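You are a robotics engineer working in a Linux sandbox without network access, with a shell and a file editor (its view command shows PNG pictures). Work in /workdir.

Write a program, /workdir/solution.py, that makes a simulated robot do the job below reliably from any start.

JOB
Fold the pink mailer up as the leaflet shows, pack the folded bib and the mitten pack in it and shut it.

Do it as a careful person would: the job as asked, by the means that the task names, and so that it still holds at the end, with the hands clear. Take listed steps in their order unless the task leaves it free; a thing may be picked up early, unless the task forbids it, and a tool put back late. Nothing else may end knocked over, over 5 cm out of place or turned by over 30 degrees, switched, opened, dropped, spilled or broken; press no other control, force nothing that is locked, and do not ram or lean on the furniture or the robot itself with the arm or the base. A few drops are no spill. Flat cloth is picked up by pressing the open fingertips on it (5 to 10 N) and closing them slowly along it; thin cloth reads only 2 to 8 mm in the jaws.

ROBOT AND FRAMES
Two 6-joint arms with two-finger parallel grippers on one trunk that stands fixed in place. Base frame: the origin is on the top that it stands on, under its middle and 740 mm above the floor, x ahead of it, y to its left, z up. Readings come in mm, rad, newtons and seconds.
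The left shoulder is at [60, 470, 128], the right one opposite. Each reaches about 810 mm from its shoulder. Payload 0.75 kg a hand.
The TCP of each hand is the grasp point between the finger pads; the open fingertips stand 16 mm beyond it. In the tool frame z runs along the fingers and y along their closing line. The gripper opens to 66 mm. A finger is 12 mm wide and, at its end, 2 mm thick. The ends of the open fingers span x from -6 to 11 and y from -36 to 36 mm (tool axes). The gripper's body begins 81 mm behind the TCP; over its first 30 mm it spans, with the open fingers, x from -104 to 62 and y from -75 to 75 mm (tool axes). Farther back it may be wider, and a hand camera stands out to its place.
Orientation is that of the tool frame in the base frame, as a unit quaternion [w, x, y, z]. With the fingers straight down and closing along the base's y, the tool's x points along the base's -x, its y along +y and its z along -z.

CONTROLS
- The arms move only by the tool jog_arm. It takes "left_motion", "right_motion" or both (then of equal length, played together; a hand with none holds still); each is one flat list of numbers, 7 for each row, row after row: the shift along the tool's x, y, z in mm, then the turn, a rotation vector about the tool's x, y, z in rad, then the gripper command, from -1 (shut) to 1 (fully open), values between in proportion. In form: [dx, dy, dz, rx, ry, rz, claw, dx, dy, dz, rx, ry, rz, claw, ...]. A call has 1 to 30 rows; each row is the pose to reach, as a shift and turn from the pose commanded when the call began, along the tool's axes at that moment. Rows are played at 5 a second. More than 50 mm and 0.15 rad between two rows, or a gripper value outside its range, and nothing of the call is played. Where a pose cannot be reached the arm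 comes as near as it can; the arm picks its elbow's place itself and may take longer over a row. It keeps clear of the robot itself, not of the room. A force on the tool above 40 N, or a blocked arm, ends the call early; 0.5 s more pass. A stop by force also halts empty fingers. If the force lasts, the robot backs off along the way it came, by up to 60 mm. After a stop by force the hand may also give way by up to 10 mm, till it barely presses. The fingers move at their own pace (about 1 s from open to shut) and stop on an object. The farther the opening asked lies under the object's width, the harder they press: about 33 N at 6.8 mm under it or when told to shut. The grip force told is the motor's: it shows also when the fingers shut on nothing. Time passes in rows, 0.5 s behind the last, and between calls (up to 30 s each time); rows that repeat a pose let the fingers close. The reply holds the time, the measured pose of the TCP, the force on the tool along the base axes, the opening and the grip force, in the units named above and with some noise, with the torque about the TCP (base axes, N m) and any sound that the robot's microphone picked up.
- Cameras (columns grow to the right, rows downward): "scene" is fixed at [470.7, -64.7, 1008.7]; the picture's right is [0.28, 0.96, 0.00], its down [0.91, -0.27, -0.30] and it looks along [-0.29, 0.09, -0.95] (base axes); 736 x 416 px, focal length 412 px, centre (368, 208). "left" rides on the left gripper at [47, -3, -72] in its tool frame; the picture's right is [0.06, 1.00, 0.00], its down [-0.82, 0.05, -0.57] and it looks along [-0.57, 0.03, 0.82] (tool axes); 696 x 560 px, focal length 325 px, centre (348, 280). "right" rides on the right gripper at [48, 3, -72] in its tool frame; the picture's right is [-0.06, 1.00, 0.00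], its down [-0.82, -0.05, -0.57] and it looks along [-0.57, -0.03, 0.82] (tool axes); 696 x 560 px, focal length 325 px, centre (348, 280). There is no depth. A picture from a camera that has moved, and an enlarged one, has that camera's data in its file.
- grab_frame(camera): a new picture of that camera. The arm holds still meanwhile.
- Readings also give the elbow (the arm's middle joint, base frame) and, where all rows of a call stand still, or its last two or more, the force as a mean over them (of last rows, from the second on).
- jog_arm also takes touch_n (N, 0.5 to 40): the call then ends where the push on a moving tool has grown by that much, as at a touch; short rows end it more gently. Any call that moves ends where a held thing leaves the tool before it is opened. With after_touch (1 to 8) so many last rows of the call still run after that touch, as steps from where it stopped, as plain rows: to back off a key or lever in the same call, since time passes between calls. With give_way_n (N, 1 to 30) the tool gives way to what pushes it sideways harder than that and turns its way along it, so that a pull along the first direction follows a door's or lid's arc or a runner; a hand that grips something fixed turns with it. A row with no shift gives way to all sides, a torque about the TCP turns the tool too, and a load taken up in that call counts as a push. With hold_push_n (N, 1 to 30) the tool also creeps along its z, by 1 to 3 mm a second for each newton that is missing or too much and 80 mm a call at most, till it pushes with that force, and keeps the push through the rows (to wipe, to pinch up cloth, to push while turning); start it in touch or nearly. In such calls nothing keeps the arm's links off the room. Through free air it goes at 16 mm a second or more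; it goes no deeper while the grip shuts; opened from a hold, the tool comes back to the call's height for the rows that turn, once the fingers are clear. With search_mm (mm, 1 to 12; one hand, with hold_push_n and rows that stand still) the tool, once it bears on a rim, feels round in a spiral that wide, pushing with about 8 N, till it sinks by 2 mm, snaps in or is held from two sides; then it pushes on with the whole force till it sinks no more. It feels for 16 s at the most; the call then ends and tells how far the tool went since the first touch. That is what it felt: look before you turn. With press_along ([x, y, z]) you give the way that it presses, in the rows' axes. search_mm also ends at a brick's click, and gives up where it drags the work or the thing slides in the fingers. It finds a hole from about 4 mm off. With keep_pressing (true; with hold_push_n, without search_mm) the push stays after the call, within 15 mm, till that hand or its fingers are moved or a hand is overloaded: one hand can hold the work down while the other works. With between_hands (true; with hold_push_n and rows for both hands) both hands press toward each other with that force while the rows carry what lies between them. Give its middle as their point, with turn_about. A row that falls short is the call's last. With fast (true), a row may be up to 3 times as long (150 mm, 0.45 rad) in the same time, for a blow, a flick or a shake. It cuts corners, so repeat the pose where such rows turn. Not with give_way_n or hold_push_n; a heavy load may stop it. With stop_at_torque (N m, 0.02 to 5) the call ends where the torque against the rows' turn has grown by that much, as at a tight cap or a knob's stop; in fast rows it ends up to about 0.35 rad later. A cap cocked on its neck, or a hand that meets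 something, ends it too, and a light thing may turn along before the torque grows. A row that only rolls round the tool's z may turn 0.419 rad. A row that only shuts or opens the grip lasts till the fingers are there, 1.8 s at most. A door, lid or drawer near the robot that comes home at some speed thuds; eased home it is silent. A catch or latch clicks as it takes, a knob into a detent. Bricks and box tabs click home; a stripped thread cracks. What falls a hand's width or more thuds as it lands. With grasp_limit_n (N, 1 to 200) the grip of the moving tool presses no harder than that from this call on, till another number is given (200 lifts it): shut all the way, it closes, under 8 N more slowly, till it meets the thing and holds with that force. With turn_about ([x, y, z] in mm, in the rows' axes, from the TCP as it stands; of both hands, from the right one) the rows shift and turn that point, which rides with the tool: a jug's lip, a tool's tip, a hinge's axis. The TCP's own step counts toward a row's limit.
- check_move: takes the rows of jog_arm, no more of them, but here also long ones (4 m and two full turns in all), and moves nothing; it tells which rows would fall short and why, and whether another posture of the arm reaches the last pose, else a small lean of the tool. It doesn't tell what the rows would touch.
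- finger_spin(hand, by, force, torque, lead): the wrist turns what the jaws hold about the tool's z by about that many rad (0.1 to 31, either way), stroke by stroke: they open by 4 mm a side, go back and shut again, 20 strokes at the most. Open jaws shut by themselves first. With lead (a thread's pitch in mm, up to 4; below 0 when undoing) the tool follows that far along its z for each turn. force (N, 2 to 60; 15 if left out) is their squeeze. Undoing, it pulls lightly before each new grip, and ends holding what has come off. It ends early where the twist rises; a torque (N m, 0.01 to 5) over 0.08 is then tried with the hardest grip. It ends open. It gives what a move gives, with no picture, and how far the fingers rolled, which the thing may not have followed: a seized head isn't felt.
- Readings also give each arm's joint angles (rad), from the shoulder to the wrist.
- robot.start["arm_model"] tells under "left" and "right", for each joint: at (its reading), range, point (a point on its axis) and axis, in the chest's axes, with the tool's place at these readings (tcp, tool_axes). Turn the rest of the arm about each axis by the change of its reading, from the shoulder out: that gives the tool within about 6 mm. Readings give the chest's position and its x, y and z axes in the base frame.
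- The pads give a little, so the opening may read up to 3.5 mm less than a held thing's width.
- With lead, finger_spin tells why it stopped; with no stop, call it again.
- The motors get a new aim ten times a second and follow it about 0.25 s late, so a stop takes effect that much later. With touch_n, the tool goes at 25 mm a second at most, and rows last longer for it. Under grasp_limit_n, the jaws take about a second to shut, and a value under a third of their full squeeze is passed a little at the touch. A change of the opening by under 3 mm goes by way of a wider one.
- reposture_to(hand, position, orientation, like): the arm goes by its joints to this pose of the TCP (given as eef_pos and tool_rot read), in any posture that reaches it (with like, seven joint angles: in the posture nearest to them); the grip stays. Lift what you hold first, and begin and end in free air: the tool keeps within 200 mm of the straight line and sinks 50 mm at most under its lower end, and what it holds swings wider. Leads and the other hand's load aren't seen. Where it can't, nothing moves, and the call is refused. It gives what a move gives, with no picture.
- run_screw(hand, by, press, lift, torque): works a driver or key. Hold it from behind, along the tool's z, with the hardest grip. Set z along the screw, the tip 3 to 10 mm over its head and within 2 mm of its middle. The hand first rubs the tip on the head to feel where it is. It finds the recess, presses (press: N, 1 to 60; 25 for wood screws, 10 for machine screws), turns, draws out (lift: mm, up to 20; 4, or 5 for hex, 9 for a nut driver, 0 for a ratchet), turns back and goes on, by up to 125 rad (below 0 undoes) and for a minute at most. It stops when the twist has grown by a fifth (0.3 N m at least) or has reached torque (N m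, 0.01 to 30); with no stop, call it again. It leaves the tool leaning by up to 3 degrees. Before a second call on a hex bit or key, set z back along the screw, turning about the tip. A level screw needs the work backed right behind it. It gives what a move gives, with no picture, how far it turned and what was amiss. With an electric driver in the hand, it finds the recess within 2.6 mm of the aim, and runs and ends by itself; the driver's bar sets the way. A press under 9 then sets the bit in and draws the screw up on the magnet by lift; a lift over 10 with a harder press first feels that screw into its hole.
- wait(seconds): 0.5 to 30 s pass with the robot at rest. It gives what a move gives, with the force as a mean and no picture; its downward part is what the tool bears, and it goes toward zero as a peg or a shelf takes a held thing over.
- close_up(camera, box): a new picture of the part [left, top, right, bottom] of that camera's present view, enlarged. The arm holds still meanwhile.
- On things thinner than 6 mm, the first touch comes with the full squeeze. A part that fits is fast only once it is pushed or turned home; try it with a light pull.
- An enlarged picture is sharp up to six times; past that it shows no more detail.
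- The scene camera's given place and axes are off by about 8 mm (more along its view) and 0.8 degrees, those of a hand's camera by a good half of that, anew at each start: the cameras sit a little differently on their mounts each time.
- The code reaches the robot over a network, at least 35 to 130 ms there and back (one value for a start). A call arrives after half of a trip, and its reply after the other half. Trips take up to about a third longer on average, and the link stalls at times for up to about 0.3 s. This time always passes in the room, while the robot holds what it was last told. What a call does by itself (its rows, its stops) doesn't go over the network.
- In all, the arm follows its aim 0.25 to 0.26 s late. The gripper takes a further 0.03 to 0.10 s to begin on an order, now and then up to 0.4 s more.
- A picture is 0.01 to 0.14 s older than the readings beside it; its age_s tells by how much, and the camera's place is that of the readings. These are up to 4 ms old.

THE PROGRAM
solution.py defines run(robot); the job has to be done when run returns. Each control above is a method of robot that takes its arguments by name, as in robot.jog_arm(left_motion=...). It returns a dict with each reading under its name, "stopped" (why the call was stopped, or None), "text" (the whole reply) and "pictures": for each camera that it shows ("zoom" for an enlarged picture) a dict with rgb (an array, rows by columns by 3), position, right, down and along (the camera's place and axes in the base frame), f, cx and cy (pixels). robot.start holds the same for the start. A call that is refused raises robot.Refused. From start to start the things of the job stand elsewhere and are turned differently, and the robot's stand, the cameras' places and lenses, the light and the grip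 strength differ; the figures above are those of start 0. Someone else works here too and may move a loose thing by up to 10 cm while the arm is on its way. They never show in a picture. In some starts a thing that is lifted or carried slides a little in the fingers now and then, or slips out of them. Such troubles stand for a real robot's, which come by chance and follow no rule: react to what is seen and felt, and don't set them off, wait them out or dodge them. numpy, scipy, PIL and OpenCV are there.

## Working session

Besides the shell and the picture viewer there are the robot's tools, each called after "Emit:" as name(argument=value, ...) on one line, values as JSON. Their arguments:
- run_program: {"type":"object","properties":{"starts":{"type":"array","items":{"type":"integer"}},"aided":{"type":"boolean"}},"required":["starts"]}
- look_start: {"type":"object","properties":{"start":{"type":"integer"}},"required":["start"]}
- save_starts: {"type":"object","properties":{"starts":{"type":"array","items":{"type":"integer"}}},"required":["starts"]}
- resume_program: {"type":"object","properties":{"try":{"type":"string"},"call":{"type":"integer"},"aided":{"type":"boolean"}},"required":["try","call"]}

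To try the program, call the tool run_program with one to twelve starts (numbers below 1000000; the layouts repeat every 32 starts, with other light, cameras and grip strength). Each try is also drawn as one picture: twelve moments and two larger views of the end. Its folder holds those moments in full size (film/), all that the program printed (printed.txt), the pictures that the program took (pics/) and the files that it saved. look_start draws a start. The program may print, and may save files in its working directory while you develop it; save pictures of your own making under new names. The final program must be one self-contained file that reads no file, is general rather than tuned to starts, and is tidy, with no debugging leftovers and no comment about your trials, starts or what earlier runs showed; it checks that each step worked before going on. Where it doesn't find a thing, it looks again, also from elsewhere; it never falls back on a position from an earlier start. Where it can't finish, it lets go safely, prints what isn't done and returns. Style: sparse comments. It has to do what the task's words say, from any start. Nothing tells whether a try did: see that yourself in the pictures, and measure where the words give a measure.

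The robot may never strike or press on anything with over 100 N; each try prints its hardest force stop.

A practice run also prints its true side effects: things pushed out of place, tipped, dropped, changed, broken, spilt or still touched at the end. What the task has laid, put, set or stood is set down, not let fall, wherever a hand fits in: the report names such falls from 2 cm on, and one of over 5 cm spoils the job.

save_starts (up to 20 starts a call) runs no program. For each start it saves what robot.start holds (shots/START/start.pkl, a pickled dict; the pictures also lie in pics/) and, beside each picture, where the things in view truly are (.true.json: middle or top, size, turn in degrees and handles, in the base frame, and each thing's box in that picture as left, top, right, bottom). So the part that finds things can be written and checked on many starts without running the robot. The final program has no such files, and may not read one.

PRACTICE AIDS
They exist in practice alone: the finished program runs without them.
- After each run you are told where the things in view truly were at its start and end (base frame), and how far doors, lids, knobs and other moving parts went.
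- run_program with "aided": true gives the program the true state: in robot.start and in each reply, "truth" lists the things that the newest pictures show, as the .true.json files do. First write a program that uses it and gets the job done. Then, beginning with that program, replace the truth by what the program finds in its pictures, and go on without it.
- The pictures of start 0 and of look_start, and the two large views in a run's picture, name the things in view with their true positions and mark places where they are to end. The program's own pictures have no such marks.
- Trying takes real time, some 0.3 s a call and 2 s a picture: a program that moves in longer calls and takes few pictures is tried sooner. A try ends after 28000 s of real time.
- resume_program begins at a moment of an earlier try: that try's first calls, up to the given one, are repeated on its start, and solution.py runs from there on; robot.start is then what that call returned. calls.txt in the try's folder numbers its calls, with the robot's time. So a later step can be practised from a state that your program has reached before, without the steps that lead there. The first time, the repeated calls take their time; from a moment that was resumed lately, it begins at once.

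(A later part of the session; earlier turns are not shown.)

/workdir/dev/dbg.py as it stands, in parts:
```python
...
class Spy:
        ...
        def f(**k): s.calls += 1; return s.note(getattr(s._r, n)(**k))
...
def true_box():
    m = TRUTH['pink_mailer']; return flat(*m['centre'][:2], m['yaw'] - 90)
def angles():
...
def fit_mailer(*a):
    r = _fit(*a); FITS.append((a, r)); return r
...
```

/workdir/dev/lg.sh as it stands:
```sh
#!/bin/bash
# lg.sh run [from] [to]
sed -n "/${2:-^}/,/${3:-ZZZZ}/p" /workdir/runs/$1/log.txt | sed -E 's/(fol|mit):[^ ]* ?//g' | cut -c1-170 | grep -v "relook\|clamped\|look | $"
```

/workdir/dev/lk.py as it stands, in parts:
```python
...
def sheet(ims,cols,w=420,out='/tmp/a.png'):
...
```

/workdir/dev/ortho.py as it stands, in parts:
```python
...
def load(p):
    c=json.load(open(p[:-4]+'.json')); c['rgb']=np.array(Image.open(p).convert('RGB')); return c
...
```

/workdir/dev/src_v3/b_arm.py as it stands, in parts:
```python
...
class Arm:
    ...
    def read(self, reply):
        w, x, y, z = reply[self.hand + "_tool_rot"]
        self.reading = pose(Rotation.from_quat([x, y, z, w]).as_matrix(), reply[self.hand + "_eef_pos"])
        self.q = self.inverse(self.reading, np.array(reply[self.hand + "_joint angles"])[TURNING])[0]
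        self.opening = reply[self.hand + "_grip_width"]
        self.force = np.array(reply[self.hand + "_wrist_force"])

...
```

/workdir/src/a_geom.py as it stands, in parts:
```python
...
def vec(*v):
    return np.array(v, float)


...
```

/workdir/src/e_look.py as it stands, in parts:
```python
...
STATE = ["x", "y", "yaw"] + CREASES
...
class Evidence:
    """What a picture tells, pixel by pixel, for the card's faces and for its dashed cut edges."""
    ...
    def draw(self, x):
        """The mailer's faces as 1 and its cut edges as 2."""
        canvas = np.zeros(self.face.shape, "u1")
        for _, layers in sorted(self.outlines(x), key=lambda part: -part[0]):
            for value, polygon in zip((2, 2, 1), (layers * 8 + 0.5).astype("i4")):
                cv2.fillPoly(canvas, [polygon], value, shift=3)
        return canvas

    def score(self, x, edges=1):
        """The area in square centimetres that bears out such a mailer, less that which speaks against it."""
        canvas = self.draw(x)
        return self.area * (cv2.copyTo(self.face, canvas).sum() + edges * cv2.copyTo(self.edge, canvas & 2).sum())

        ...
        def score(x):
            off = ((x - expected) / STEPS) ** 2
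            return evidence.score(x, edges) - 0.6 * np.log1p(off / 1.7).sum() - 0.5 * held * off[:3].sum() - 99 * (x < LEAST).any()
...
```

```bash
cd /workdir; cat src/c_vision.py src/d_calib.py; dev/lg.sh 057_start14 "== shut the lid" | head -70
```

```text
# ---------------------------------------------------------------- pictures

CARD = 3.0
# Half of the blank's outline; x runs from the lid to the front wall, y across.
OUTLINE = [
    [(106.3, 0), (107.5, 5.4), (112, 9.4), (117.2, 11), (117.2, 85), (115, 86.5), (113.5, 110), (99.2, 135),
     (61.6, 135), (57.7, 131)],
    [(55.5, 138), (55.5, 152)], [(51.2, 153), (48.3, 219.7), (39.2, 219.7)], [(17.4, 219.7), (0, 219.7)],
    [(0, 219.7), (-17.4, 219.7)], [(-39.2, 219.7), (-48.3, 219.7), (-51.2, 153)], [(-55.5, 152), (-55.5, 138)],
    [(-57.7, 131), (-61.6, 135), (-99.3, 135), (-113.6, 110.5), (-115.2, 86.5)],
    [(-121.6, 86), (-125, 95), (-131, 104), (-140.4, 113.8), (-151, 122.6), (-164.8, 131.5), (-197, 131.7),
     (-216.3, 78.5)],
    [(-223.3, 73), (-257, 72.8), (-266, 71), (-274, 66), (-278, 59.5), (-279.7, 52), (-279.7, 0)]]
SLOTS = [[(x + 11.3 * s, 82.2 - 2.3 * s), (x - 11.3 * s, 82.2 - 2.3 * s)] for x in (-28.4, 28.4) for s in (1, -1)]
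FINGER_CORNERS = vec((7.7, -33.6, 17.5), (-2.6, -33.6, 17.3), (7.7, 33.6, 17.5), (-2.6, 33.6, 17.3))


def edge_samples(lines, step=4.0):
    """Points along both halves of the given lines, with their outward normals."""
    points, normals = [], []
    for line in lines:
        for a, b in zip(vec(*line), vec(*line[1:])):
            length = np.linalg.norm(b - a)
            count = int(length / step) if length > 5 else 0
            for side in (1, -1):
                for k in range(count):
                    x, y = a + (b - a) * (k + 0.5) / count
                    points.append((x, y * side, CARD))
                    normals.append(((b - a)[1] / length, -(b - a)[0] / length * side, 0))
    return vec(*points), vec(*normals)


BLANK_EDGES = edge_samples(OUTLINE + SLOTS)


def camera_pose(picture):
    return pose(orthonormal(np.c_[picture["right"], picture["down"], picture["along"]]), picture["position"])


def pixels(picture, P):
    """Pixels of points given in the camera's axes."""
    return P[..., :2] / np.maximum(P[..., 2:], 1) * picture["f"] + (picture["cx"], picture["cy"])


def on_plane(picture, camera, uv, height):
    uv = np.asarray(uv, float)
    rays = np.c_[(uv - (picture["cx"], picture["cy"])) / picture["f"], np.ones(len(uv))] @ camera[:3, :3].T
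    return camera[:3, 3] + rays * ((height - camera[2, 3]) / np.minimum(rays[:, 2], -0.05))[:, None]


def sample(image, uv):
    return cv2.remap(image, (uv[..., 0] - 0.5).astype("f4"), (uv[..., 1] - 0.5).astype("f4"), cv2.INTER_LINEAR,
                     borderMode=cv2.BORDER_REPLICATE)


def magenta(rgb):
    r, g, b = np.moveaxis(rgb.astype("f4"), 2, 0)
    return r + b - 2 * g


def pink_mask(rgb):
    smooth = cv2.GaussianBlur(rgb, (0, 0), 1.0)
    share = magenta(smooth) / (smooth.sum(2) + 40.0)
    return share > max(0.06, 0.5 * np.percentile(share, 99.5))


def find_blank(picture, camera):
    """Rough pose of the flat blank, by trying all turns of its shape on the pink area."""
    scale, half = 4.0, 200
    grid = (np.dstack(np.meshgrid(*[np.arange(-half, half)] * 2, indexing="ij")) * scale)
    ground = np.dstack([grid, np.full(grid.shape[:2], CARD)])
    uv = pixels(picture, apply(inv(camera), ground))
    pink = sample(pink_mask(picture["rgb"]).astype("f4"), uv)
    bright = sample(picture["rgb"].max(2).astype("f4"), uv)
    seen = (uv > 0).all(2) & (uv < picture["rgb"].shape[1::-1]).all(2) & (bright > 0.4 * np.median(bright[pink > 0.5]))
    score = ((2 * pink - 1) * seen).astype("f4")
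    half_outline = vec(*[p for line in OUTLINE for p in line])
    shape = np.r_[half_outline, half_outline[::-1] * (1, -1)]
    best = (-np.inf,)
    for yaw in range(-180, 180, 3):
        template = np.zeros((151, 151), "f4")
        corners = shape @ rot(Z, yaw)[:2, :2].T / scale + 75
        cv2.fillPoly(template, [np.round(corners[:, ::-1]).astype("i4")], 1.0)
        _, value, _, (j, i) = cv2.minMaxLoc(cv2.matchTemplate(score, template, cv2.TM_CCORR))
        best = max(best, (value / template.sum(), (i + 75 - half) * scale, (j + 75 - half) * scale, yaw))
    return flat(*best[1:]), best[0]


def fit_blank(picture, guess, reaches=(40, 30, 22, 15, 10, 7, 5, 4, 3, 3), edges=BLANK_EDGES):
    """Pose of the flat blank in the camera's axes, the middle of what was seen, and the share of edges found."""
    colour, bright = magenta(picture["rgb"]), picture["rgb"].max(2).astype("f4")
    level, dark, T = np.percentile(colour, 97), 0.33 * np.percentile(bright, 90), guess
    for reach in reaches:
        P, N = apply(T, edges[0]), edges[1] @ T[:3, :3].T
        uv = pixels(picture, P)
        inside = (P[:, 2] > 30) & (uv > 4).all(1) & (uv < vec(*colour.shape[::-1]) - 4).all(1)
        if inside.sum() < 30:
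            return guess, guess[:3, 3], 0.0
        P, N, uv = P[inside], N[inside], uv[inside]
        n = (pixels(picture, P + 0.1 * np.cross(T[:3, 2], N)) - uv)[:, ::-1] * (1, -1)
        n *= (np.sign(((pixels(picture, P + 0.1 * N) - uv) * n).sum(1)) / np.linalg.norm(n, axis=1))[:, None]
        steps = np.arange(-reach - 1, reach + 1.01, 0.5)
        profile = sample(cv2.GaussianBlur(colour, (0, 0), max(0.8, reach / 12)), uv[:, None] + steps[:, None] * n[:, None])
        fall, steps = profile[:, :-2] - profile[:, 2:], steps[1:-1]
        k = np.clip((fall * np.exp(-0.5 * (steps / reach) ** 2)).argmax(1), 1, len(steps) - 2)
        a, b, c = (fall[np.arange(len(k)), k + d] for d in (-1, 0, 1))
        shift = steps[k] + 0.25 * np.clip((a - c) / np.minimum(a - 2 * b + c, -1e-6), -2, 2)
        beyond = sample(bright, (uv + (shift + 9)[:, None] * n)[:, None])[:, 0]
        good = (b > 0.1 * level / max(1, reach / 10)) & (beyond > dark)
        if good.sum() < 30:
            return guess, guess[:3, 3], 0.0
        P, n, shift = P[good], n[good], shift[good]
        pull = np.c_[n, -(n * P[:, :2]).sum(1) / P[:, 2]] * picture["f"] / P[:, 2:]
        middle, x = P.mean(0), np.zeros(6)
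        J = np.c_[pull, np.cross(P - middle, pull)]
        for _ in range(6):
            rest = shift - J @ x
            spread = max(0.35, 1.5 * np.median(abs(rest)))
            w = 1 / (1 + (rest / spread / 1.5) ** 2) ** 2 / spread ** 2
            x = np.linalg.solve(J.T @ (J * w[:, None]) + np.diag([0.01] * 3 + [300] * 3), J.T @ (w * shift))
        T = pose(expm(x[3:]), middle + x[:3]) @ pose(p=-middle) @ T
    return T, middle, (abs(shift - J @ x) < 1).sum() / inside.sum()


def find_finger_corners(pictures):
    """The two inner corners of each open fingertip, in pixels."""
    stack = np.sort([cv2.GaussianBlur(p["rgb"][..., 0].astype("f4"), (0, 0), 0.7) for p in pictures], axis=0)
    light = stack[-max(1, len(pictures) // 3):].mean(0)
    width = light.shape[1]
    dark = light < 0.5 * (np.median(light[150:280, 300:400]) + np.percentile(light[280:420], 10))
    labels = cv2.connectedComponents(cv2.morphologyEx(dark.astype("u1"), cv2.MORPH_OPEN, np.ones((3, 3))))[1]

    def edge(a, b, outward):
        shares, steps = np.linspace(0, 1, 14), np.arange(-7, 7.01, 0.25)
        for _ in range(2):
            n = unit(b - a)[::-1] * (1, -1)
            n *= np.sign(n @ outward)
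            rise = np.diff(sample(light, (a + shares[:, None] * (b - a))[:, None] + steps[:, None] * n), axis=1)
            rise = np.maximum(rise - 0.5 * rise.max(1, keepdims=True), 1e-9)
            slope, level = np.polyfit(shares, rise @ (steps[1:] - 0.125) / rise.sum(1), 1)
            a, b = a + level * n, b + (level + slope) * n
        return np.cross([*a, 1], [*b, 1])

    corners = []
    for side, columns in ((-1, slice(120, width // 2)), (1, slice(width // 2, width - 120))):
        part = np.zeros_like(labels)
        part[130:340, columns] = labels[130:340, columns]
        points = np.argwhere(part == np.bincount(part[part > 0]).argmax())[:, ::-1] + 0.5
        a = points[(points @ (0.6 * side, 0.8)).argmin()]
        near = points[np.linalg.norm(points - a, axis=1) < 60]
        b = near[(near @ (0.99 * side, 0.13)).argmin()]
        end = edge(a + 0.2 * (b - a), a + 0.8 * (b - a), (-side, 0))
        for flank in (edge(a + (12 * side, 2), a + (45 * side, 11), (0, -1)),
                      edge(b + (3 * side, 7), b + (18 * side, 42), (-side, 0))):
            crossing = np.cross(end, flank)
            corners.append(crossing[:2] / crossing[2])
    return vec(*corners)


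# ---------------------------------------------------------------- calibration

DOWN = frame(-Z, -X)
CAMERA = vec(47, 0, -72) - TIP
ERROR_SPREAD = vec(4, 4, 5, 0.8, 0.8, 2, 1.5, 1.5, 4, 2, 3, 6, 6, 6, 0.5, 0.5, 0.5)


def leaning(azimuth, lean, roll=0):
    """Fingers leaning from the vertical toward an azimuth; at roll 0 the camera rides on the upper side."""
    return rot(Z, azimuth) @ rot(Y, -lean) @ frame(-Z, X) @ rot(Z, roll)


def parked(arm):
    return arm.solve(pose(DOWN, (290, 400 * arm.side, 230)), arm.zero)[0]


def viewpoints(arm, blank, count):
    """Reachable views of the blank whose joint angles differ as much as they can."""
    rng, found = np.random.default_rng(0), []
    for _ in range(600):
        R = leaning(arm.side * rng.uniform(-165, -15), rng.uniform(0, 55), rng.uniform(-180, 180))
        sight = R @ unit((-0.45, 0, 0.9))
        spot = apply(blank, (rng.uniform(-20, 30), arm.side * rng.uniform(-10, 70), 0))
        tip = spot - sight * rng.uniform(190, 290) - R @ CAMERA
        if sight[2] > -0.65 or tip[2] < 70 or min(np.hypot(*(tip - k * R[:, 2])[:2]) for k in (0, 110, 220)) < 170:
            continue
        q, miss = arm.solve(pose(R, tip), parked(arm))
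        if miss < 1 and abs(q[3]) < 1.2 and 0.45 < q[2] and 0.45 < q[4] < 2.1 and abs(q[5]) < 2.8:
            found.append(q)
        if len(found) == 50:
            break
    if len(found) < count:
        raise Failed("the mailer lies out of the hands' sight")
    found, weight = vec(*found), vec(3, 2, 1.5, 2, 2, 0.6)
    chosen = [found[np.linalg.norm((found - found.mean(0)) * weight, axis=1).argmin()]]
    while len(chosen) < count:
        gaps = np.linalg.norm((found[:, None] - chosen) * weight, axis=2).min(1)
        chosen.append(found[gaps.argmax()])
    return sorted(chosen, key=lambda q: q[5])


def solve_errors(rig, views, corners, blank):
    """Errors of both arms and the blank's pose, from views of the blank and of the fingertips."""
    def residuals(x):
        out = [x[:34] / np.tile(ERROR_SPREAD, 2) * 0.35]
        sheet = blank @ flat(*x[34:])
        for i, hand in enumerate(HANDS):
            arm = rig[hand]
            arm.set_errors(x[17 * i:17 * i + 17])
            for view in views[hand]:
                camera = arm.correction(view["q"]) @ camera_pose(view["picture"]) @ arm.mount
                error = inv(view["blank"] @ inv(sheet) @ camera)
                out += [apply(error, view["middle"]) - view["middle"], np.degrees(logm(error[:3, :3])) * 4]
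            if hand in corners:
                seat, picture, seen = corners[hand]
                out.append(1.5 * (pixels(picture, apply(inv(seat @ arm.mount), FINGER_CORNERS)) - seen).ravel())
        return np.concatenate(out)

    fit = least_squares(residuals, np.r_[rig["left"].errors, rig["right"].errors, 0, 0, 0], max_nfev=8)
    return blank @ flat(*fit.x[34:]), np.sqrt(np.mean(residuals(fit.x)[34:] ** 2))


def calibrate(rig, blank, count=8):
    views, corners = {hand: [] for hand in HANDS}, {}
    for hand in HANDS:
        arm, offset = rig[hand], np.eye(4)
        for q in viewpoints(arm, blank, count):
            rig.swing({hand: q})
            picture = rig.picture(hand)
            camera = arm.correction(arm.q) @ camera_pose(picture) @ arm.mount
            rough, _ = find_blank(picture, camera)
            fits = [fit_blank(picture, inv(camera) @ guess) for guess in (offset @ blank, rough)]
            seen, middle, share = max(fits, key=lambda fit: fit[2])
            if share > 0.5:
                views[hand].append(dict(q=arm.q, picture=picture, blank=seen, middle=middle,
                                        seat=inv(arm.reading) @ camera_pose(picture)))
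                offset = camera @ seen @ inv(blank)
        rig.swing({hand: parked(arm)})
        if len(views[hand]) < 4:
            raise Failed(f"the {hand} hand's camera has not found the blank")
        seats = np.mean([view["seat"] for view in views[hand]], axis=0)
        corners[hand] = (pose(orthonormal(seats[:3, :3]), seats[:3, 3]), picture,
                         find_finger_corners([view["picture"] for view in views[hand]]))
    blank, rest = solve_errors(rig, views, corners, blank)
    note(rig, "calibrated", None, [len(v) for v in views.values()] + [rest * 10])
    return blank
== shut the lid (1) call 365 t=987
#365 TIGHT l 101,369,230 e 0,2,0 P 0,0,0 F4/2 4.5,3.3 | 
#369 rim l 0,85,66 e 1,-1,0 P 0,0,-16 F14/1 | B233,22,2 Rback_ear=90
#372 steered r -70,30,201 e -3,0,3 P 0,0,0 F14/4 | 
#373 steered r -40,30,190 e 0,0,-1 P 1,0,-1 F14/7 | back=88 lid=10 tuck_flap=61
#374 steered r -19,30,167 e -3,0,1 P 0,0,-2 F14/5 | back=91 lid=12 tuck_flap=82
#375 steered r -4,30,137 e -2,0,0 P -1,0,-2 F13/4 | lid=19 tuck_flap=104
#376 steered r 5,30,120 e -4,1,3 P -1,0,-3 F14/8 w53 | lid=24 tuck_flap=114
   STOP stopped in row 3 (right hand): the held thing left the tool; the commanded pose is now the measured one
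#378 steered r 11,30,108 e -6,1,0 P -1,0,-3 F11/7 w45 | lid=36 tuck_flap=128
#379 steered r 14,30,98 e -8,1,1 P -1,0,-3 F10/5 w47 | lid=42 tuck_flap=131
#380 steered r 17,30,89 e -8,1,2 P -1,0,-3 F11/8 w47 | lid=49
#381 steered r 22,30,82 e -9,1,1 P -1,0,-3 F10/8 w47 | lid=57
#382 steered r 29,30,84 e -10,0,-2 P 2,0,-5 F11/6 w48 | lid=65 tuck_flap=124
#383 steered r 32,30,82 e -12,0,7 P 1,0,-6 F11/10 w50 | lid=63 tuck_flap=120
#384 steered r 33,30,77 e -13,0,18 P 1,0,-6 F10/18 w52 | lid=60 tuck_flap=117
shut the lid: the lid is caught
#387 withdrawn l 0,127,113 e -1,0,0 P 0,0,0 F4/16 w30 | B234,23,2 Rlid_wing=93 tuck_flap=116
#390 withdrawn r 14,4,152 e -4,1,-2 P 0,0,0 F3/3 w59 | B226,16,2 6° Rlid_wing=92 lid=34 tuck_flap=76
#390 TIGHT r 14,4,152 e -4,1,-2 P 0,0,0 F3/3 w59 0.7,-1.3 | 
#395 look x1 232,16,8 ag0.92 lid=2 flap=21 ERR 6.9,0.5,2.1 !flap21/76 | 
#397 look x1 227,17,6 ag0.99 lid=9 flap=20 !lid9/34 !flap20/76 | 
== crease the flap and the left wing (2) call 398 t=1062
crease the flap and the left wing: the right hand missed the card
#405 withdrawn r 54,-9,94 e 0,1,1 P 0,0,0 F1/3 w30 | B161,43,2 3° Ltop=83
#405 TIGHT r 54,-9,94 e 0,1,1 P 0,0,0 F1/3 w30 0.2,-0.2 | 
#408 look x2 161,43,3 ag0.95 flap=9 lw=90 !lid11/34 !flap9/76 | 
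== crease the flap and the left wing (3) call 408 t=1083
#408 TIGHT r 102,-449,230 e 0,0,0 P 0,0,0 F2/4 0.9,-1.1 | 
crease the flap and the left wing: the right hand missed the card
#414 withdrawn r 60,-7,98 e 0,-1,1 P 0,0,0 F1/3 w30 | B98,78,2 6°
#414 TIGHT r 60,-7,98 e 0,-1,1 P 0,0,0 F1/3 w30 1.1,-0.9 | 
#417 look x2 97,78,6 ag0.98 flap=-1 lw=91 !lid16/34 !flap-1/76 | 
== crease the flap and the left wing (4) call 417 t=1104
#417 TIGHT r 147,-494,230 e 0,1,0 P 0,0,0 F1/2 1.2,-0.4 | 
crease the flap and the left wing: the right hand missed the card
#423 withdrawn r 62,-4,103 e 6,-2,1 P 0,0,0 F1/3 w30 | B56,104,2 34° lid=26 tuck_flap=77
#423 TIGHT r 62,-4,103 e 6,-2,1 P 0,0,0 F1/3 w30 1.6,-0.4 | 
#426 look x2 53,106,35 ag0.99 flap=3 lw=97 !lid15/26 !flap3/76 | B55,105,2 tuck_flap=76
== crease the flap and the left wing (5) call 426 t=1126
Not done: crease the flap and the left wing, crease the flap and the right wing, shut the lid
```

```bash
cd /workdir; for s in 4 12 16; do echo "--- $s"; dev/lg.sh 057_start$s "== shut the lid" | grep -v TIGHT | cut -c1-120 | head -22; done; echo; dev/lg.sh 057_start14 "== crease the flap and the left" "== shut" | cut -c1-150
```

```text
--- 4
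== shut the lid (1) call 381 t=1022
#385 rim l 0,85,66 e 0,-1,0 P 0,0,-16 F16/1 | B235,22,2 Rback_ear=91 Rinner=96
#388 steered r -66,30,200 e 0,0,2 P 0,0,0 F15/3 | lid=1 tuck_flap=57
#389 steered r -40,30,189 e -1,0,-1 P 1,0,-1 F15/7 | back=88 lid=8 tuck_flap=66
#390 steered r -19,30,167 e -1,0,-1 P 0,0,-2 F15/5 | back=91 lid=13 tuck_flap=83
#391 steered r -4,30,137 e -1,0,0 P -1,0,-2 F15/6 | lid=22 tuck_flap=101
#392 steered r 5,30,120 e -4,1,2 P -1,0,-3 F15/7 w52 | lid=26 tuck_flap=114
#393 steered r 11,30,108 e -5,1,-1 P -1,0,-3 F15/5 w40 | lid=41 tuck_flap=130
#394 steered r 14,30,98 e -2,1,2 P -1,0,-3 F16/6 w49 | lid=46 tuck_flap=122
#395 steered r 17,30,89 e -4,1,1 P -1,0,-3 F15/6 w48 | lid=53 tuck_flap=125
   STOP stopped in row 2 (right hand): the held thing left the tool; the commanded pose is now the measured one
#397 steered r 22,30,82 e -7,0,0 P -1,0,-3 F17/5 w45 | Rback_ear=90 lid=60 tuck_flap=130
#398 steered r 29,30,84 e -1,-1,-2 P 2,0,-5 F15/5 w47 | lid=69 tuck_flap=108
#399 steered r 32,30,82 e -1,-3,-3 P 1,0,-6 F15/7 w46 | lid=78 tuck_flap=100
#400 steered r 33,30,77 e -1,-3,0 P 1,0,-6 F15/7 w46 | lid=84 tuck_flap=96
#401 steered r 33,30,69 e -2,-4,0 P 0,0,-8 F16/9 w46 | front=89 lid=91 tuck_flap=88
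#402 pressed r 33,30,69 e -2,-4,0 P 0,0,-8 F16/7 w45 | 
#411 look x1 231,23,6 ag1.00 lid=85 flap=103 | 
#413 look x1 231,23,7 ag0.99 lid=89 flap=107 !flap107/88 | 
The mailer is packed and shut.
--- 12
== shut the lid (1) call 375 t=1044
#379 rim l 0,85,66 e 0,0,0 P 0,0,-16 F15/2 | B235,26,2 Rback_ear=91
#382 steered r -69,30,200 e -1,1,0 P 0,0,0 F14/3 | lid=2 tuck_flap=55
#383 steered r -40,30,189 e -1,0,-1 P 1,0,-1 F13/8 | back=88 lid=9 tuck_flap=65
#384 steered r -19,30,167 e -3,1,-1 P 0,0,-2 F13/4 | back=91 lid=13 tuck_flap=85
#385 steered r -4,30,137 e -2,1,0 P -1,0,-2 F13/6 | lid=22 tuck_flap=101
#386 steered r 5,30,120 e -3,0,0 P -1,0,-3 F14/7 w55 | lid=29 tuck_flap=112
   STOP stopped in row 3 (right hand): the held thing left the tool; the commanded pose is now the measured one
#388 steered r 11,30,108 e -3,0,-1 P -1,0,-3 F10/8 w47 | Rback_ear=90 Rtop=84 lid=40 tuck_flap=122
#389 steered r 14,30,98 e 1,0,0 P -1,0,-3 F11/8 w46 | lid=50 tuck_flap=120
#390 steered r 17,30,89 e 1,0,0 P -1,0,-3 F10/7 w46 | lid=59
#391 steered r 22,30,82 e -1,0,-3 P -1,0,-3 F11/7 w46 | lid=67
#392 steered r 29,30,84 e -1,-1,-5 P 2,0,-5 F10/10 w47 | lid=73 tuck_flap=105
   STOP stopped in row 4 (right hand): the held thing left the tool; the commanded pose is now the measured one
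#394 steered r 32,30,82 e 3,-4,-9 P 1,0,-6 F17/7 w46 | B235,25,2 lid=84 tuck_flap=96
#395 steered r 33,30,77 e 2,-4,-8 P 1,0,-6 F14/6 w46 | front=89 lid=91 tuck_flap=88
#396 steered r 33,30,69 e 1,-4,0 P 0,0,-8 F15/12 w45 | 
#397 pressed r 33,30,69 e 1,-4,0 P 0,0,-8 F14/11 w45 | 
#406 look x1 231,20,6 ag0.99 lid=83 flap=100 | B235,23,2
#408 look x1 231,21,6 ag0.99 lid=90 flap=100 | 
The mailer is packed and shut.
--- 16
== shut the lid (1) call 368 t=1014
#372 rim l 0,85,66 e 0,-1,0 P 0,0,-16 F16/2 | B232,22,2 Rlid_wing=93
#375 steered r -74,30,200 e -1,0,1 P 0,0,0 F15/3 | tuck_flap=56
#376 steered r -39,30,188 e -2,0,-1 P 0,0,-1 F15/6 | back=88 lid=8 tuck_flap=67
#377 steered r -19,30,167 e -2,0,1 P 0,0,-2 F14/4 | back=91 lid=13 tuck_flap=82
#378 steered r -4,30,137 e -1,-1,1 P -1,0,-2 F16/6 | lid=26 tuck_flap=97
#379 steered r 5,30,120 e -2,1,3 P -1,0,-3 F16/8 w53 | lid=27 tuck_flap=110
#380 steered r 11,30,108 e -1,0,1 P -1,0,-3 F14/6 w46 | lid=40 tuck_flap=119
#381 steered r 14,30,98 e -1,0,2 P -1,0,-3 F15/7 w46 | lid=47 tuck_flap=122
   STOP stopped in row 3 (right hand): the held thing left the tool; the commanded pose is now the measured one
#383 steered r 17,30,89 e -3,1,1 P -1,0,-3 F14/4 w46 | t1 lid=56 tuck_flap=125
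#384 steered r 22,30,82 e -4,1,-2 P -1,0,-3 F14/6 w46 | lid=64
#385 steered r 29,30,84 e -5,1,-2 P 2,0,-5 F13/9 w46 | B232,23,2 lid=68 tuck_flap=114
#386 steered r 32,30,82 e -4,0,1 P 1,0,-6 F14/8 w47 | lid=74 tuck_flap=103
#387 steered r 33,30,77 e -3,-1,4 P 1,0,-6 F14/7 w45 | front=90 lid=79 tuck_flap=99
#388 steered r 33,30,69 e -4,-4,1 P 0,0,-8 F14/4 w45 | front=89 lid=91 tuck_flap=88
#389 pressed r 33,30,69 e -4,-4,0 P 0,0,-8 F14/7 w45 | B232,24,2
#398 look x1 230,27,6 ag1.00 lid=87 flap=89 | B232,25,2
#400 look x1 231,28,7 ag0.99 lid=88 flap=90 | 
The mailer is packed and shut.

== crease the flap and the left wing (1) call 310 t=849
#315 look x1 226,-22,-7 ag0.98  | B229,-23,2 -7°
#320 pinched l -74,50,200 e 0,-1,-2 P 0,0,0 F3/4 w2 | B229,-25,2 front=90 tuck_flap=-1
#322 turned l -39,50,165 e 2,0,0 P 0,0,0 F3/5 w2 | B228,-24,2 lid=2 tuck_flap=100
#326 look x1 227,-24,-7 ag0.97 flap=53 | B228,-25,2 lid=1 tuck_flap=54
#333 squeezed l -58,50,115 e 2,2,-2 P 0,0,0 F5/3 w12 | B232,-28,2 -6° Rlid_wing=158 front=91 lid=-2
#343 look x1 231,-24,-7 ag0.98 flap=56 lw=94 ERR -0.8,2.6,0.4 | B233,-26,2 -7° Lback_ear=90 Rlid_wing=93 back=85 lid=-1
== crease the flap and the right wing (1) call 343 t=931
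#348 look x1 230,22,7 ag0.98  ERR 0.8,2.8,1.2 | B230,20,2 6°
#355 squeezed r -58,-50,115 e 4,1,0 P 0,0,0 F6/4 w11 | B233,23,2 7° Llid_wing=164
#365 look x1 229,22,6 ag0.98 flap=52 rw=98 ERR -3.1,-0.1,-0.4 | Llid_wing=96 Rlid_wing=92 back=86 lid=-1
== shut the lid (1) call 365 t=987
== crease the flap and the left wing (2) call 398 t=1062
crease the flap and the left wing: the right hand missed the card
#405 withdrawn r 54,-9,94 e 0,1,1 P 0,0,0 F1/3 w30 | B161,43,2 3° Ltop=83
#405 TIGHT r 54,-9,94 e 0,1,1 P 0,0,0 F1/3 w30 0.2,-0.2 | 
#408 look x2 161,43,3 ag0.95 flap=9 lw=90 !lid11/34 !flap9/76 | 
== crease the flap and the left wing (3) call 408 t=1083
#408 TIGHT r 102,-449,230 e 0,0,0 P 0,0,0 F2/4 0.9,-1.1 | 
crease the flap and the left wing: the right hand missed the card
#414 withdrawn r 60,-7,98 e 0,-1,1 P 0,0,0 F1/3 w30 | B98,78,2 6°
#414 TIGHT r 60,-7,98 e 0,-1,1 P 0,0,0 F1/3 w30 1.1,-0.9 | 
#417 look x2 97,78,6 ag0.98 flap=-1 lw=91 !lid16/34 !flap-1/76 | 
== crease the flap and the left wing (4) call 417 t=1104
#417 TIGHT r 147,-494,230 e 0,1,0 P 0,0,0 F1/2 1.2,-0.4 | 
crease the flap and the left wing: the right hand missed the card
#423 withdrawn r 62,-4,103 e 6,-2,1 P 0,0,0 F1/3 w30 | B56,104,2 34° lid=26 tuck_flap=77
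#423 TIGHT r 62,-4,103 e 6,-2,1 P 0,0,0 F1/3 w30 1.6,-0.4 | 
#426 look x2 53,106,35 ag0.99 flap=3 lw=97 !lid15/26 !flap3/76 | B55,105,2 tuck_flap=76
== crease the flap and the left wing (5) call 426 t=1126
Not done: crease the flap and the left wing, crease the flap and the right wing, shut the lid
```

```bash
cd /workdir; ls runs/057_start14 runs/057_start14/film | head -90 | tr '\n' ' '; ls runs/057_start14/pics | tail -20 | tr '\n' ' '; cat dev/lk.py dev/v3.py dev/load.py dev/v2.py
```

```text
runs/057_start14: calls.txt film film.png log.txt pics printed.txt see045.pkl see072.pkl see076.pkl see086.pkl see105.pkl see110.pkl see136.pkl see141.pkl see152.pkl see172.pkl see177.pkl see188.pkl see208.pkl see213.pkl see220.pkl see240.pkl see245.pkl see252.pkl see277.pkl see294.pkl see310.pkl see315.pkl see326.pkl see343.pkl see348.pkl see365.pkl see395.pkl see397.pkl see408.pkl see417.pkl see426.pkl solution.py state000.pkl state045.pkl state072.pkl state105.pkl state136.pkl state172.pkl state208.pkl state240.pkl state277.pkl state294.pkl state310.pkl state343.pkl state365.pkl state398.pkl state408.pkl state417.pkl state426.pkl  runs/057_start14/film: 00_0s.png 01_40s.png 02_81s.png 03_113s.png 04_173s.png 05_248s.png 06_372s.png 07_528s.png 08_730s.png 09_854s.png 10_1004s.png 11_1126s.png 397_zoom.json 397_zoom.png 415_zoom.json 415_zoom.png 446_zoom.json 446_zoom.png 448_right.json 448_right.png 459_zoom.json 459_zoom.png 460_zoom.json 460_zoom.png 468_zoom.json 468_zoom.png 469_zoom.json 469_zoom.png 478_zoom.json 478_zoom.png 479_zoom.json 479_zoom.png import pickle,glob,sys,numpy as np
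from PIL import Image,ImageDraw
def sheet(ims,cols,w=420,out='/tmp/a.png'):
    ims=[(n,Image.fromarray(i) if isinstance(i,np.ndarray) else i) for n,i in ims]
    ims=[(n,i.resize((int(i.width*min(w/i.width,.8*w/i.height)),int(i.height*min(w/i.width,.8*w/i.height))),Image.LANCZOS)) for n,i in ims]
    rows=[ims[k:k+cols] for k in range(0,len(ims),cols)]; H=[max(i.height for _,i in r) for r in rows]
    W=Image.new('RGB',(w*cols,sum(H))); d=ImageDraw.Draw(W); y=0
    for r,h in zip(rows,H):
        for j,(n,i) in enumerate(r): W.paste(i,(j*w,y)); d.text((j*w+3,y+2),n,fill=(255,255,0))
        y+=h
    W.save(out)
if __name__=='__main__':
    fs=sorted(glob.glob(f'/workdir/runs/{sys.argv[1]}/look*.pkl'))[eval(sys.argv[2]) if len(sys.argv)>2 else slice(None)]
    sheet([(f[-11:-4],pickle.load(open(f,'rb'))['views']['scene'][0]['rgb']) for f in fs],4,360)
exec(open('/workdir/dev/load.py').read())
R={r[0]:r for r in pickle.load(open('/tmp/v2.pkl','rb'))}
def overlay(e,x,rgb):
    c=e.draw(x); im=cv2.resize(rgb,c.shape[::-1],interpolation=cv2.INTER_AREA).copy()
    b=cv2.morphologyEx((c>0).astype('u1'),cv2.MORPH_GRADIENT,np.ones((2,2)))>0
    im[b]=(0,255,255); im[c==2]=(0,255,0); return im
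ims=[]
for a in sys.argv[1:]:
    r,s,n=a.split('_'); f=f'/workdir/runs/{r}_start{s}/look{n}.pkl'; d=pickle.load(open(f,'rb')); p,cam=d['views']['scene']; _,x,t,g,*_=R[f]
    e=Evidence(p,cam,(*g[:2],30),1.0); ys,xs=np.nonzero(e.draw(t)+e.draw(x)); cut=(slice(max(ys.min()-12,0),ys.max()+12),slice(max(xs.min()-12,0),xs.max()+12))
    ims+=[(f'{a} fit {e.score(x):.1f}',overlay(e,x,p['rgb'])[cut]),(f'true {e.score(t):.1f}',overlay(e,t,p['rgb'])[cut])]
sheet(ims,4,370)
import glob,pickle,sys,time
sys.path.insert(0,'/workdir/dev')
exec(''.join(open(f).read() for f in sorted(glob.glob('/workdir/src/[a-y]_*.py'))))
from lk import sheet
np.set_printoptions(precision=2,suppress=True,linewidth=200)
def note(*a): pass
exec(open('/workdir/dev/load.py').read())
from multiprocessing import Pool
cv2.setNumThreads(1)
def truth_x(d): return np.r_[d['base'][:2,3],yaw_of(d['base']),[d['angles'].get(k,0) for k in CREASES]]
def guess_x(d): return np.r_[d['before'][:2,3],yaw_of(d['before']),[d['guess'].get(k,0) for k in CREASES]]
class J: pass
def one(f):
    d=pickle.load(open(f,'rb'))
    if not d.get('fresh',True) or 'scene' not in d['views']: return None
    near=[T for T,w in d.get('hands',{}).values() if np.hypot(*(T[:2,3]-d['base'][:2,3]))<135 and T[2,2]<-.6]
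    if len(near)>1 or any(T[2,3]>50 for T in near): return None
    held=len(near)==1
    p,cam=d['views']['scene']; t=time.time(); g=guess_x(d); tr=truth_x(d)
    doubts=[q for q in PARTS if any(abs((g-tr)[STATE.index(n)])>14 for n in PARTS[q][0])]
    e=g.copy(); n=0
    for _ in range(4):
        x,ag=fit_mailer(p,cam,e,doubts,held); n+=1
        ok=(abs(x-e)[:3]<(8,8,4)).all() and (held or ag>0.9); e[:3]=x[:3]
        if ok: break
    return f,x,tr,g,(ag*100,n,held),time.time()-t,doubts
AB=[''.join(w[0] for w in n.split()) if ' ' in n else n for n in STATE]
if __name__=='__main__':
    fs=[f for a in sys.argv[1:] for f in sorted(glob.glob(f'/workdir/runs/{a}/look*.pkl'))]
    R=[r for r in Pool(2).map(one,fs,1) if r]; pickle.dump(R,open('/tmp/v2.pkl','wb'))
    for f,x,t,g,q,dt,do in R:
        e=x-t; bad=[f'{AB[i]}:{x[i]:.0f}/{t[i]:.0f}' for i in range(3,len(x)) if abs(e[i])>(5 if STATE[i] in('back','lid','front') else 14)]
        if bad or np.hypot(*e[:2])>2.5 or abs(e[2])>1.5 or q[1]>2: print(f[14:-4].replace('start','').replace('/look',' '),np.round(e[:3],1),'g',np.round((g-t)[:3]),' '.join(bad),np.round(q),do)
    E=vec(*[r[1]-r[2] for r in R]); print(len(R),'rms',np.sqrt((E[:,:3]**2).mean(0)),'mean',E[:,:3].mean(0),'t',np.mean([r[5] for r in R]))
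    print('agree free',np.round(sorted(r[4][0] for r in R if not r[4][2])))
```

```bash
cd /workdir; python3 - <<'P'
import sys; sys.path.insert(0,'dev')
from lk import *
fs=['runs/057_start14/film/10_1004s.png','runs/057_start14/pics/415_zoom.png','runs/057_start14/pics/446_zoom.png','runs/057_start14/pics/448_right.png']
ims=[(f[-14:],Image.open(f).convert('RGB')) for f in fs]
print([i.size for _,i in ims])
sheet(ims,2,640)
P
```

```text
[(640, 400), (736, 416), (736, 416), (696, 560)]
```

View /tmp/a.png

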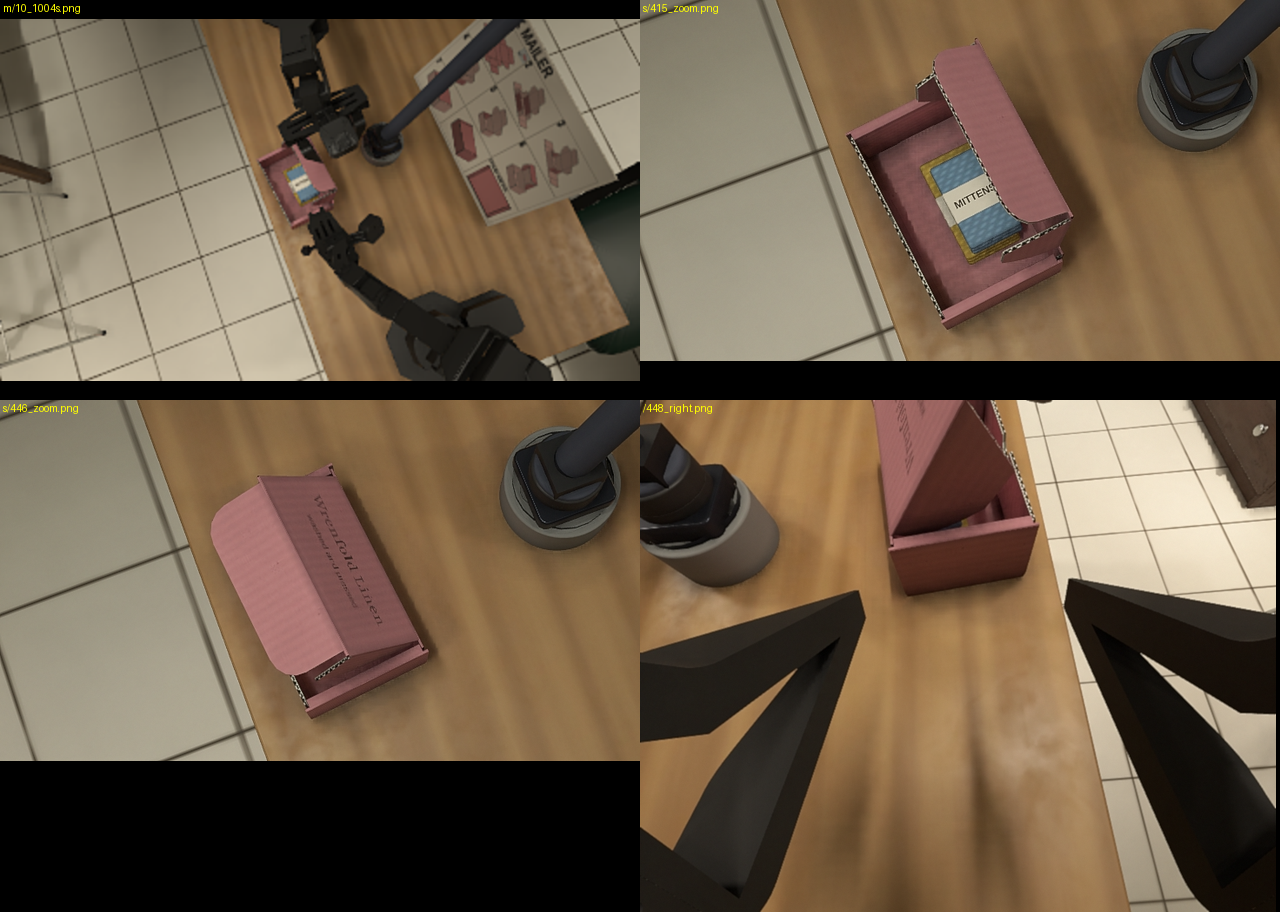

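```bash
cd /workdir; cat > dev/v4.py <<'P'
exec(open('/workdir/dev/load.py').read())
from multiprocessing import Pool
import os
cv2.setNumThreads(1)
AB=[''.join(w[0] for w in n.split()) if ' ' in n else n for n in STATE]
def one(f):
    d=pickle.load(open(f,'rb'))
    if d['true'] is None or 'pink_mailer' not in d['seen']: return None
    (p,cam,e,doubts,held,*more),_=d['fits'][0]; e0=pickle.load(open(f.replace('see','see'),'rb'))['fits'][0][0][2]
    t=time.time(); x,ag=fit_mailer(p,cam,e.copy(),doubts,held,*more)
    return f,x,d['true'],e,(ag*100,held),time.time()-t,doubts,d['fits'][-1][1][0]
if __name__=='__main__':
    fs=[f for a in sys.argv[1:] for f in sorted(glob.glob(f'/workdir/runs/{a}.pkl'))]
    R=[r for r in Pool(2).map(one,fs,1) if r]; pickle.dump(R,open('/tmp/v4.pkl','wb'))
    for f,x,t,g,q,dt,do,old in R:
        e=x-t; bad=[f'{AB[i]}:{x[i]:.0f}/{t[i]:.0f}' for i in range(3,len(x)) if abs(e[i])>(5 if STATE[i] in('back','lid','front') else 14)]
        if bad or np.hypot(*e[:2])>3 or abs(e[2])>1.5: print(f[14:-4].replace('start','').replace('/see',' '),np.round(e[:3],1),'old',np.round((old-t)[:3]),' '.join(bad),np.round(q),*do)
    E=vec(*[r[1]-r[2] for r in R]); print(len(R),'rms',np.sqrt((E[:,:3]**2).mean(0)),'mean',E[:,:3].mean(0),'t',np.mean([r[5] for r in R]))
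P
grep -h " look x" runs/057_start*/log.txt | grep -c .; for s in 4 5 7 11 12 14 15 16 17; do echo "-- $s"; grep " look x" runs/057_start$s/log.txt | grep -E "ERR|!" | sed -E 's/ \|.*//; s/look //' | awk '{split($1,a,"#"); if (a[2]>200) print}' | cut -c1-110; done
```

```text
260
-- 4
#413 x1 231,23,7 ag0.99 lid=89 flap=107 !flap107/88
-- 5
#283 x1 214,1,5 ag0.99 ro=33 rt=5 ri=18 !ri18/1
#308 x1 215,4,6 ag0.97 lo=95 lt=86 li=93 ro=86 rt=86 ri=94 ERR -1.3,3.0,-1.3
#427 x1 233,24,7 ag0.97 lid=91 flap=96 ERR -0.1,2.5,0.1
-- 7
#292 x1 209,5,6 ag0.99 lo=89 lt=86 li=94 ro=90 rt=85 ri=94 ERR -3.7,-0.7,0.3
#309 x2 201,3,7 ag0.98  ERR -8.8,-3.0,0.1
#325 x1 203,4,6 ag0.99  ERR -4.9,-1.8,0.1
#359 x1 227,-24,-7 ag0.98 flap=52 lw=92 ERR -5.2,-0.9,0.1
#364 x1 225,23,6 ag0.98  ERR -4.2,-0.6,0.1
#408 x1 229,21,6 ag0.98 lid=78 flap=99 ERR -3.9,-1.4,0.1
-- 11
#246 x1 211,-1,-6 ag0.99 lo=90 lt=54 li=40 !lt54/71 !li40/108
#251 x1 213,0,-5 ag0.99  !li40/109
#343 x1 207,0,5 ag0.99  ERR -2.5,-0.5,-0.8
-- 12
#303 x1 205,1,7 ag0.99  ERR -6.5,-0.8,-0.3
-- 14
#277 x1 212,4,7 ag0.98 lo=92 lt=86 li=94 ro=88 rt=87 ri=93 ERR -2.3,1.6,1.2
#294 x2 204,4,7 ag0.98  ERR -8.6,1.0,0.7
#310 x1 202,1,8 ag0.98  ERR -10.2,-1.6,1.1
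#343 x1 231,-24,-7 ag0.98 flap=56 lw=94 ERR -0.8,2.6,0.4
#348 x1 230,22,7 ag0.98  ERR 0.8,2.8,1.2
#365 x1 229,22,6 ag0.98 flap=52 rw=98 ERR -3.1,-0.1,-0.4
#395 x1 232,16,8 ag0.92 lid=2 flap=21 ERR 6.9,0.5,2.1 !flap21/76
#397 x1 227,17,6 ag0.99 lid=9 flap=20 !lid9/34 !flap20/76
#408 x2 161,43,3 ag0.95 flap=9 lw=90 !lid11/34 !flap9/76
#417 x2 97,78,6 ag0.98 flap=-1 lw=91 !lid16/34 !flap-1/76
#426 x2 53,106,35 ag0.99 flap=3 lw=97 !lid15/26 !flap3/76
-- 15
#428 x1 233,25,6 ag0.99 lid=90 flap=107 !flap107/88
-- 16
-- 17
#216 x1 211,-3,-6 ag0.99 lfe=96 lbe=93 rfe=90 rbe=90 ERR 1.1,-2.8,0.2
#228 x1 215,-1,-6 ag0.98 lo=43 lt=1 li=3 ERR 1.0,-3.1,-0.2
#252 x1 211,-2,-6 ag0.99 lo=88 lt=86 li=94 ERR 0.5,-3.1,0.5
#257 x1 213,1,7 ag0.98  ERR 0.6,-3.1,0.2
#264 x1 214,-1,6 ag0.98 ro=27 rt=2 ri=3 ERR 1.2,-4.4,0.2 !ro27/44
#293 x1 209,4,7 ag0.99 lo=88 lt=86 li=94 ro=96 rt=86 ri=94 ERR -1.2,-3.6,0.6
#325 x1 208,4,8 ag0.99  ERR 0.5,-2.8,0.2
#330 x1 226,-22,-6 ag0.96  ERR -0.1,-3.1,0.6
#358 x1 231,-23,-6 ag0.99 flap=53 lw=95 ERR 1.1,-2.6,0.3
#412 x1 232,21,6 ag0.99 lid=90 flap=115 !flap115/88
```

```bash
cd /workdir; cat > dev/v5.py <<'P'
exec(open('/workdir/dev/load.py').read())
def overlay(e,x,rgb):
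    c=e.draw(x); im=cv2.resize(rgb,c.shape[::-1],interpolation=cv2.INTER_AREA).copy()
    b=cv2.morphologyEx((c>0).astype('u1'),cv2.MORPH_GRADIENT,np.ones((2,2)))>0
    im[b]=(0,255,255); im[c==2]=(0,255,0); return im
ims=[]
for a in sys.argv[1:]:
    r,s,n=a.split('_'); d=pickle.load(open(f'/workdir/runs/{r}_start{s}/see{n}.pkl','rb')); (p,cam,g,doubts,held,*more),_=d['fits'][0]; t=d['true']
    x,ag=fit_mailer(p,cam,g.copy(),doubts,held,*more)
    print(a,np.round(x),np.round(t),np.round(g),sep='\n')
    e=Evidence(p,cam,(*g[:2],30),1.0); ys,xs=np.nonzero(e.draw(t)+e.draw(x)); cut=(slice(max(ys.min()-12,0),ys.max()+12),slice(max(xs.min()-12,0),xs.max()+12))
    f=np.clip(np.dstack([e.face*.35+.4+e.edge*.2,e.face*.35+.4,e.face*.35+.4]),0,1)
    ims+=[(f'{a} fit {e.score(x):.1f}',overlay(e,x,p['rgb'])[cut]),(f'true {e.score(t):.1f}',overlay(e,t,p['rgb'])[cut]),('ev',(f*255).astype('u1')[cut])]
sheet(ims,3,400)
P
python3 dev/v5.py 057_14_310 057_7_309 057_14_395
```

```text
057_14_310
[209.   2.   7.  -8.   0.  86.  90.  91.  90.   0.  92.  86.  94.  95.  95.   0.  88.  87.  93.]
[212.   3.   7.  -2.   0.  89.  84.  90.  89.   1.  90.  86.  93.  90.  89.   1.  90.  84.  96.]
[202.   1.   8.  -9.   0.  82.  92.  91.  90.   0.  92.  86.  94.  95.  95.   0.  88.  87.  93.]
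057_7_309
[202.   4.   6. -10.   0.  81.  93.  95.  92.   0.  89.  86.  94.  96.  93.   0.  90.  85.  94.]
[209.   6.   7.  -1.   0.  89.  84.  90.  90.   0.  90.  89.  90.  90.  90.  -0.  90.  83.  97.]
[201.   3.   7.  -1.   0.  85.  93.  95.  92.   0.  89.  86.  94.  96.  93.   0.  90.  85.  94.]
057_14_395
[228.  16.   8.   1.  18.  87.  93.  91.  90.  94.  92.  86.  94.  95.  95.  98.  88.  87.  93.]
[225.  16.   6.  34.  76.  91.  91.  90.  90.  92.  90.  86.  93.  90.  90.  96.  90.  84.  96.]
[232.  16.   8.  -5.  52.  89.  91.  91.  90.  94.  92.  86.  94.  95.  95.  98.  88.  87.  93.]
```

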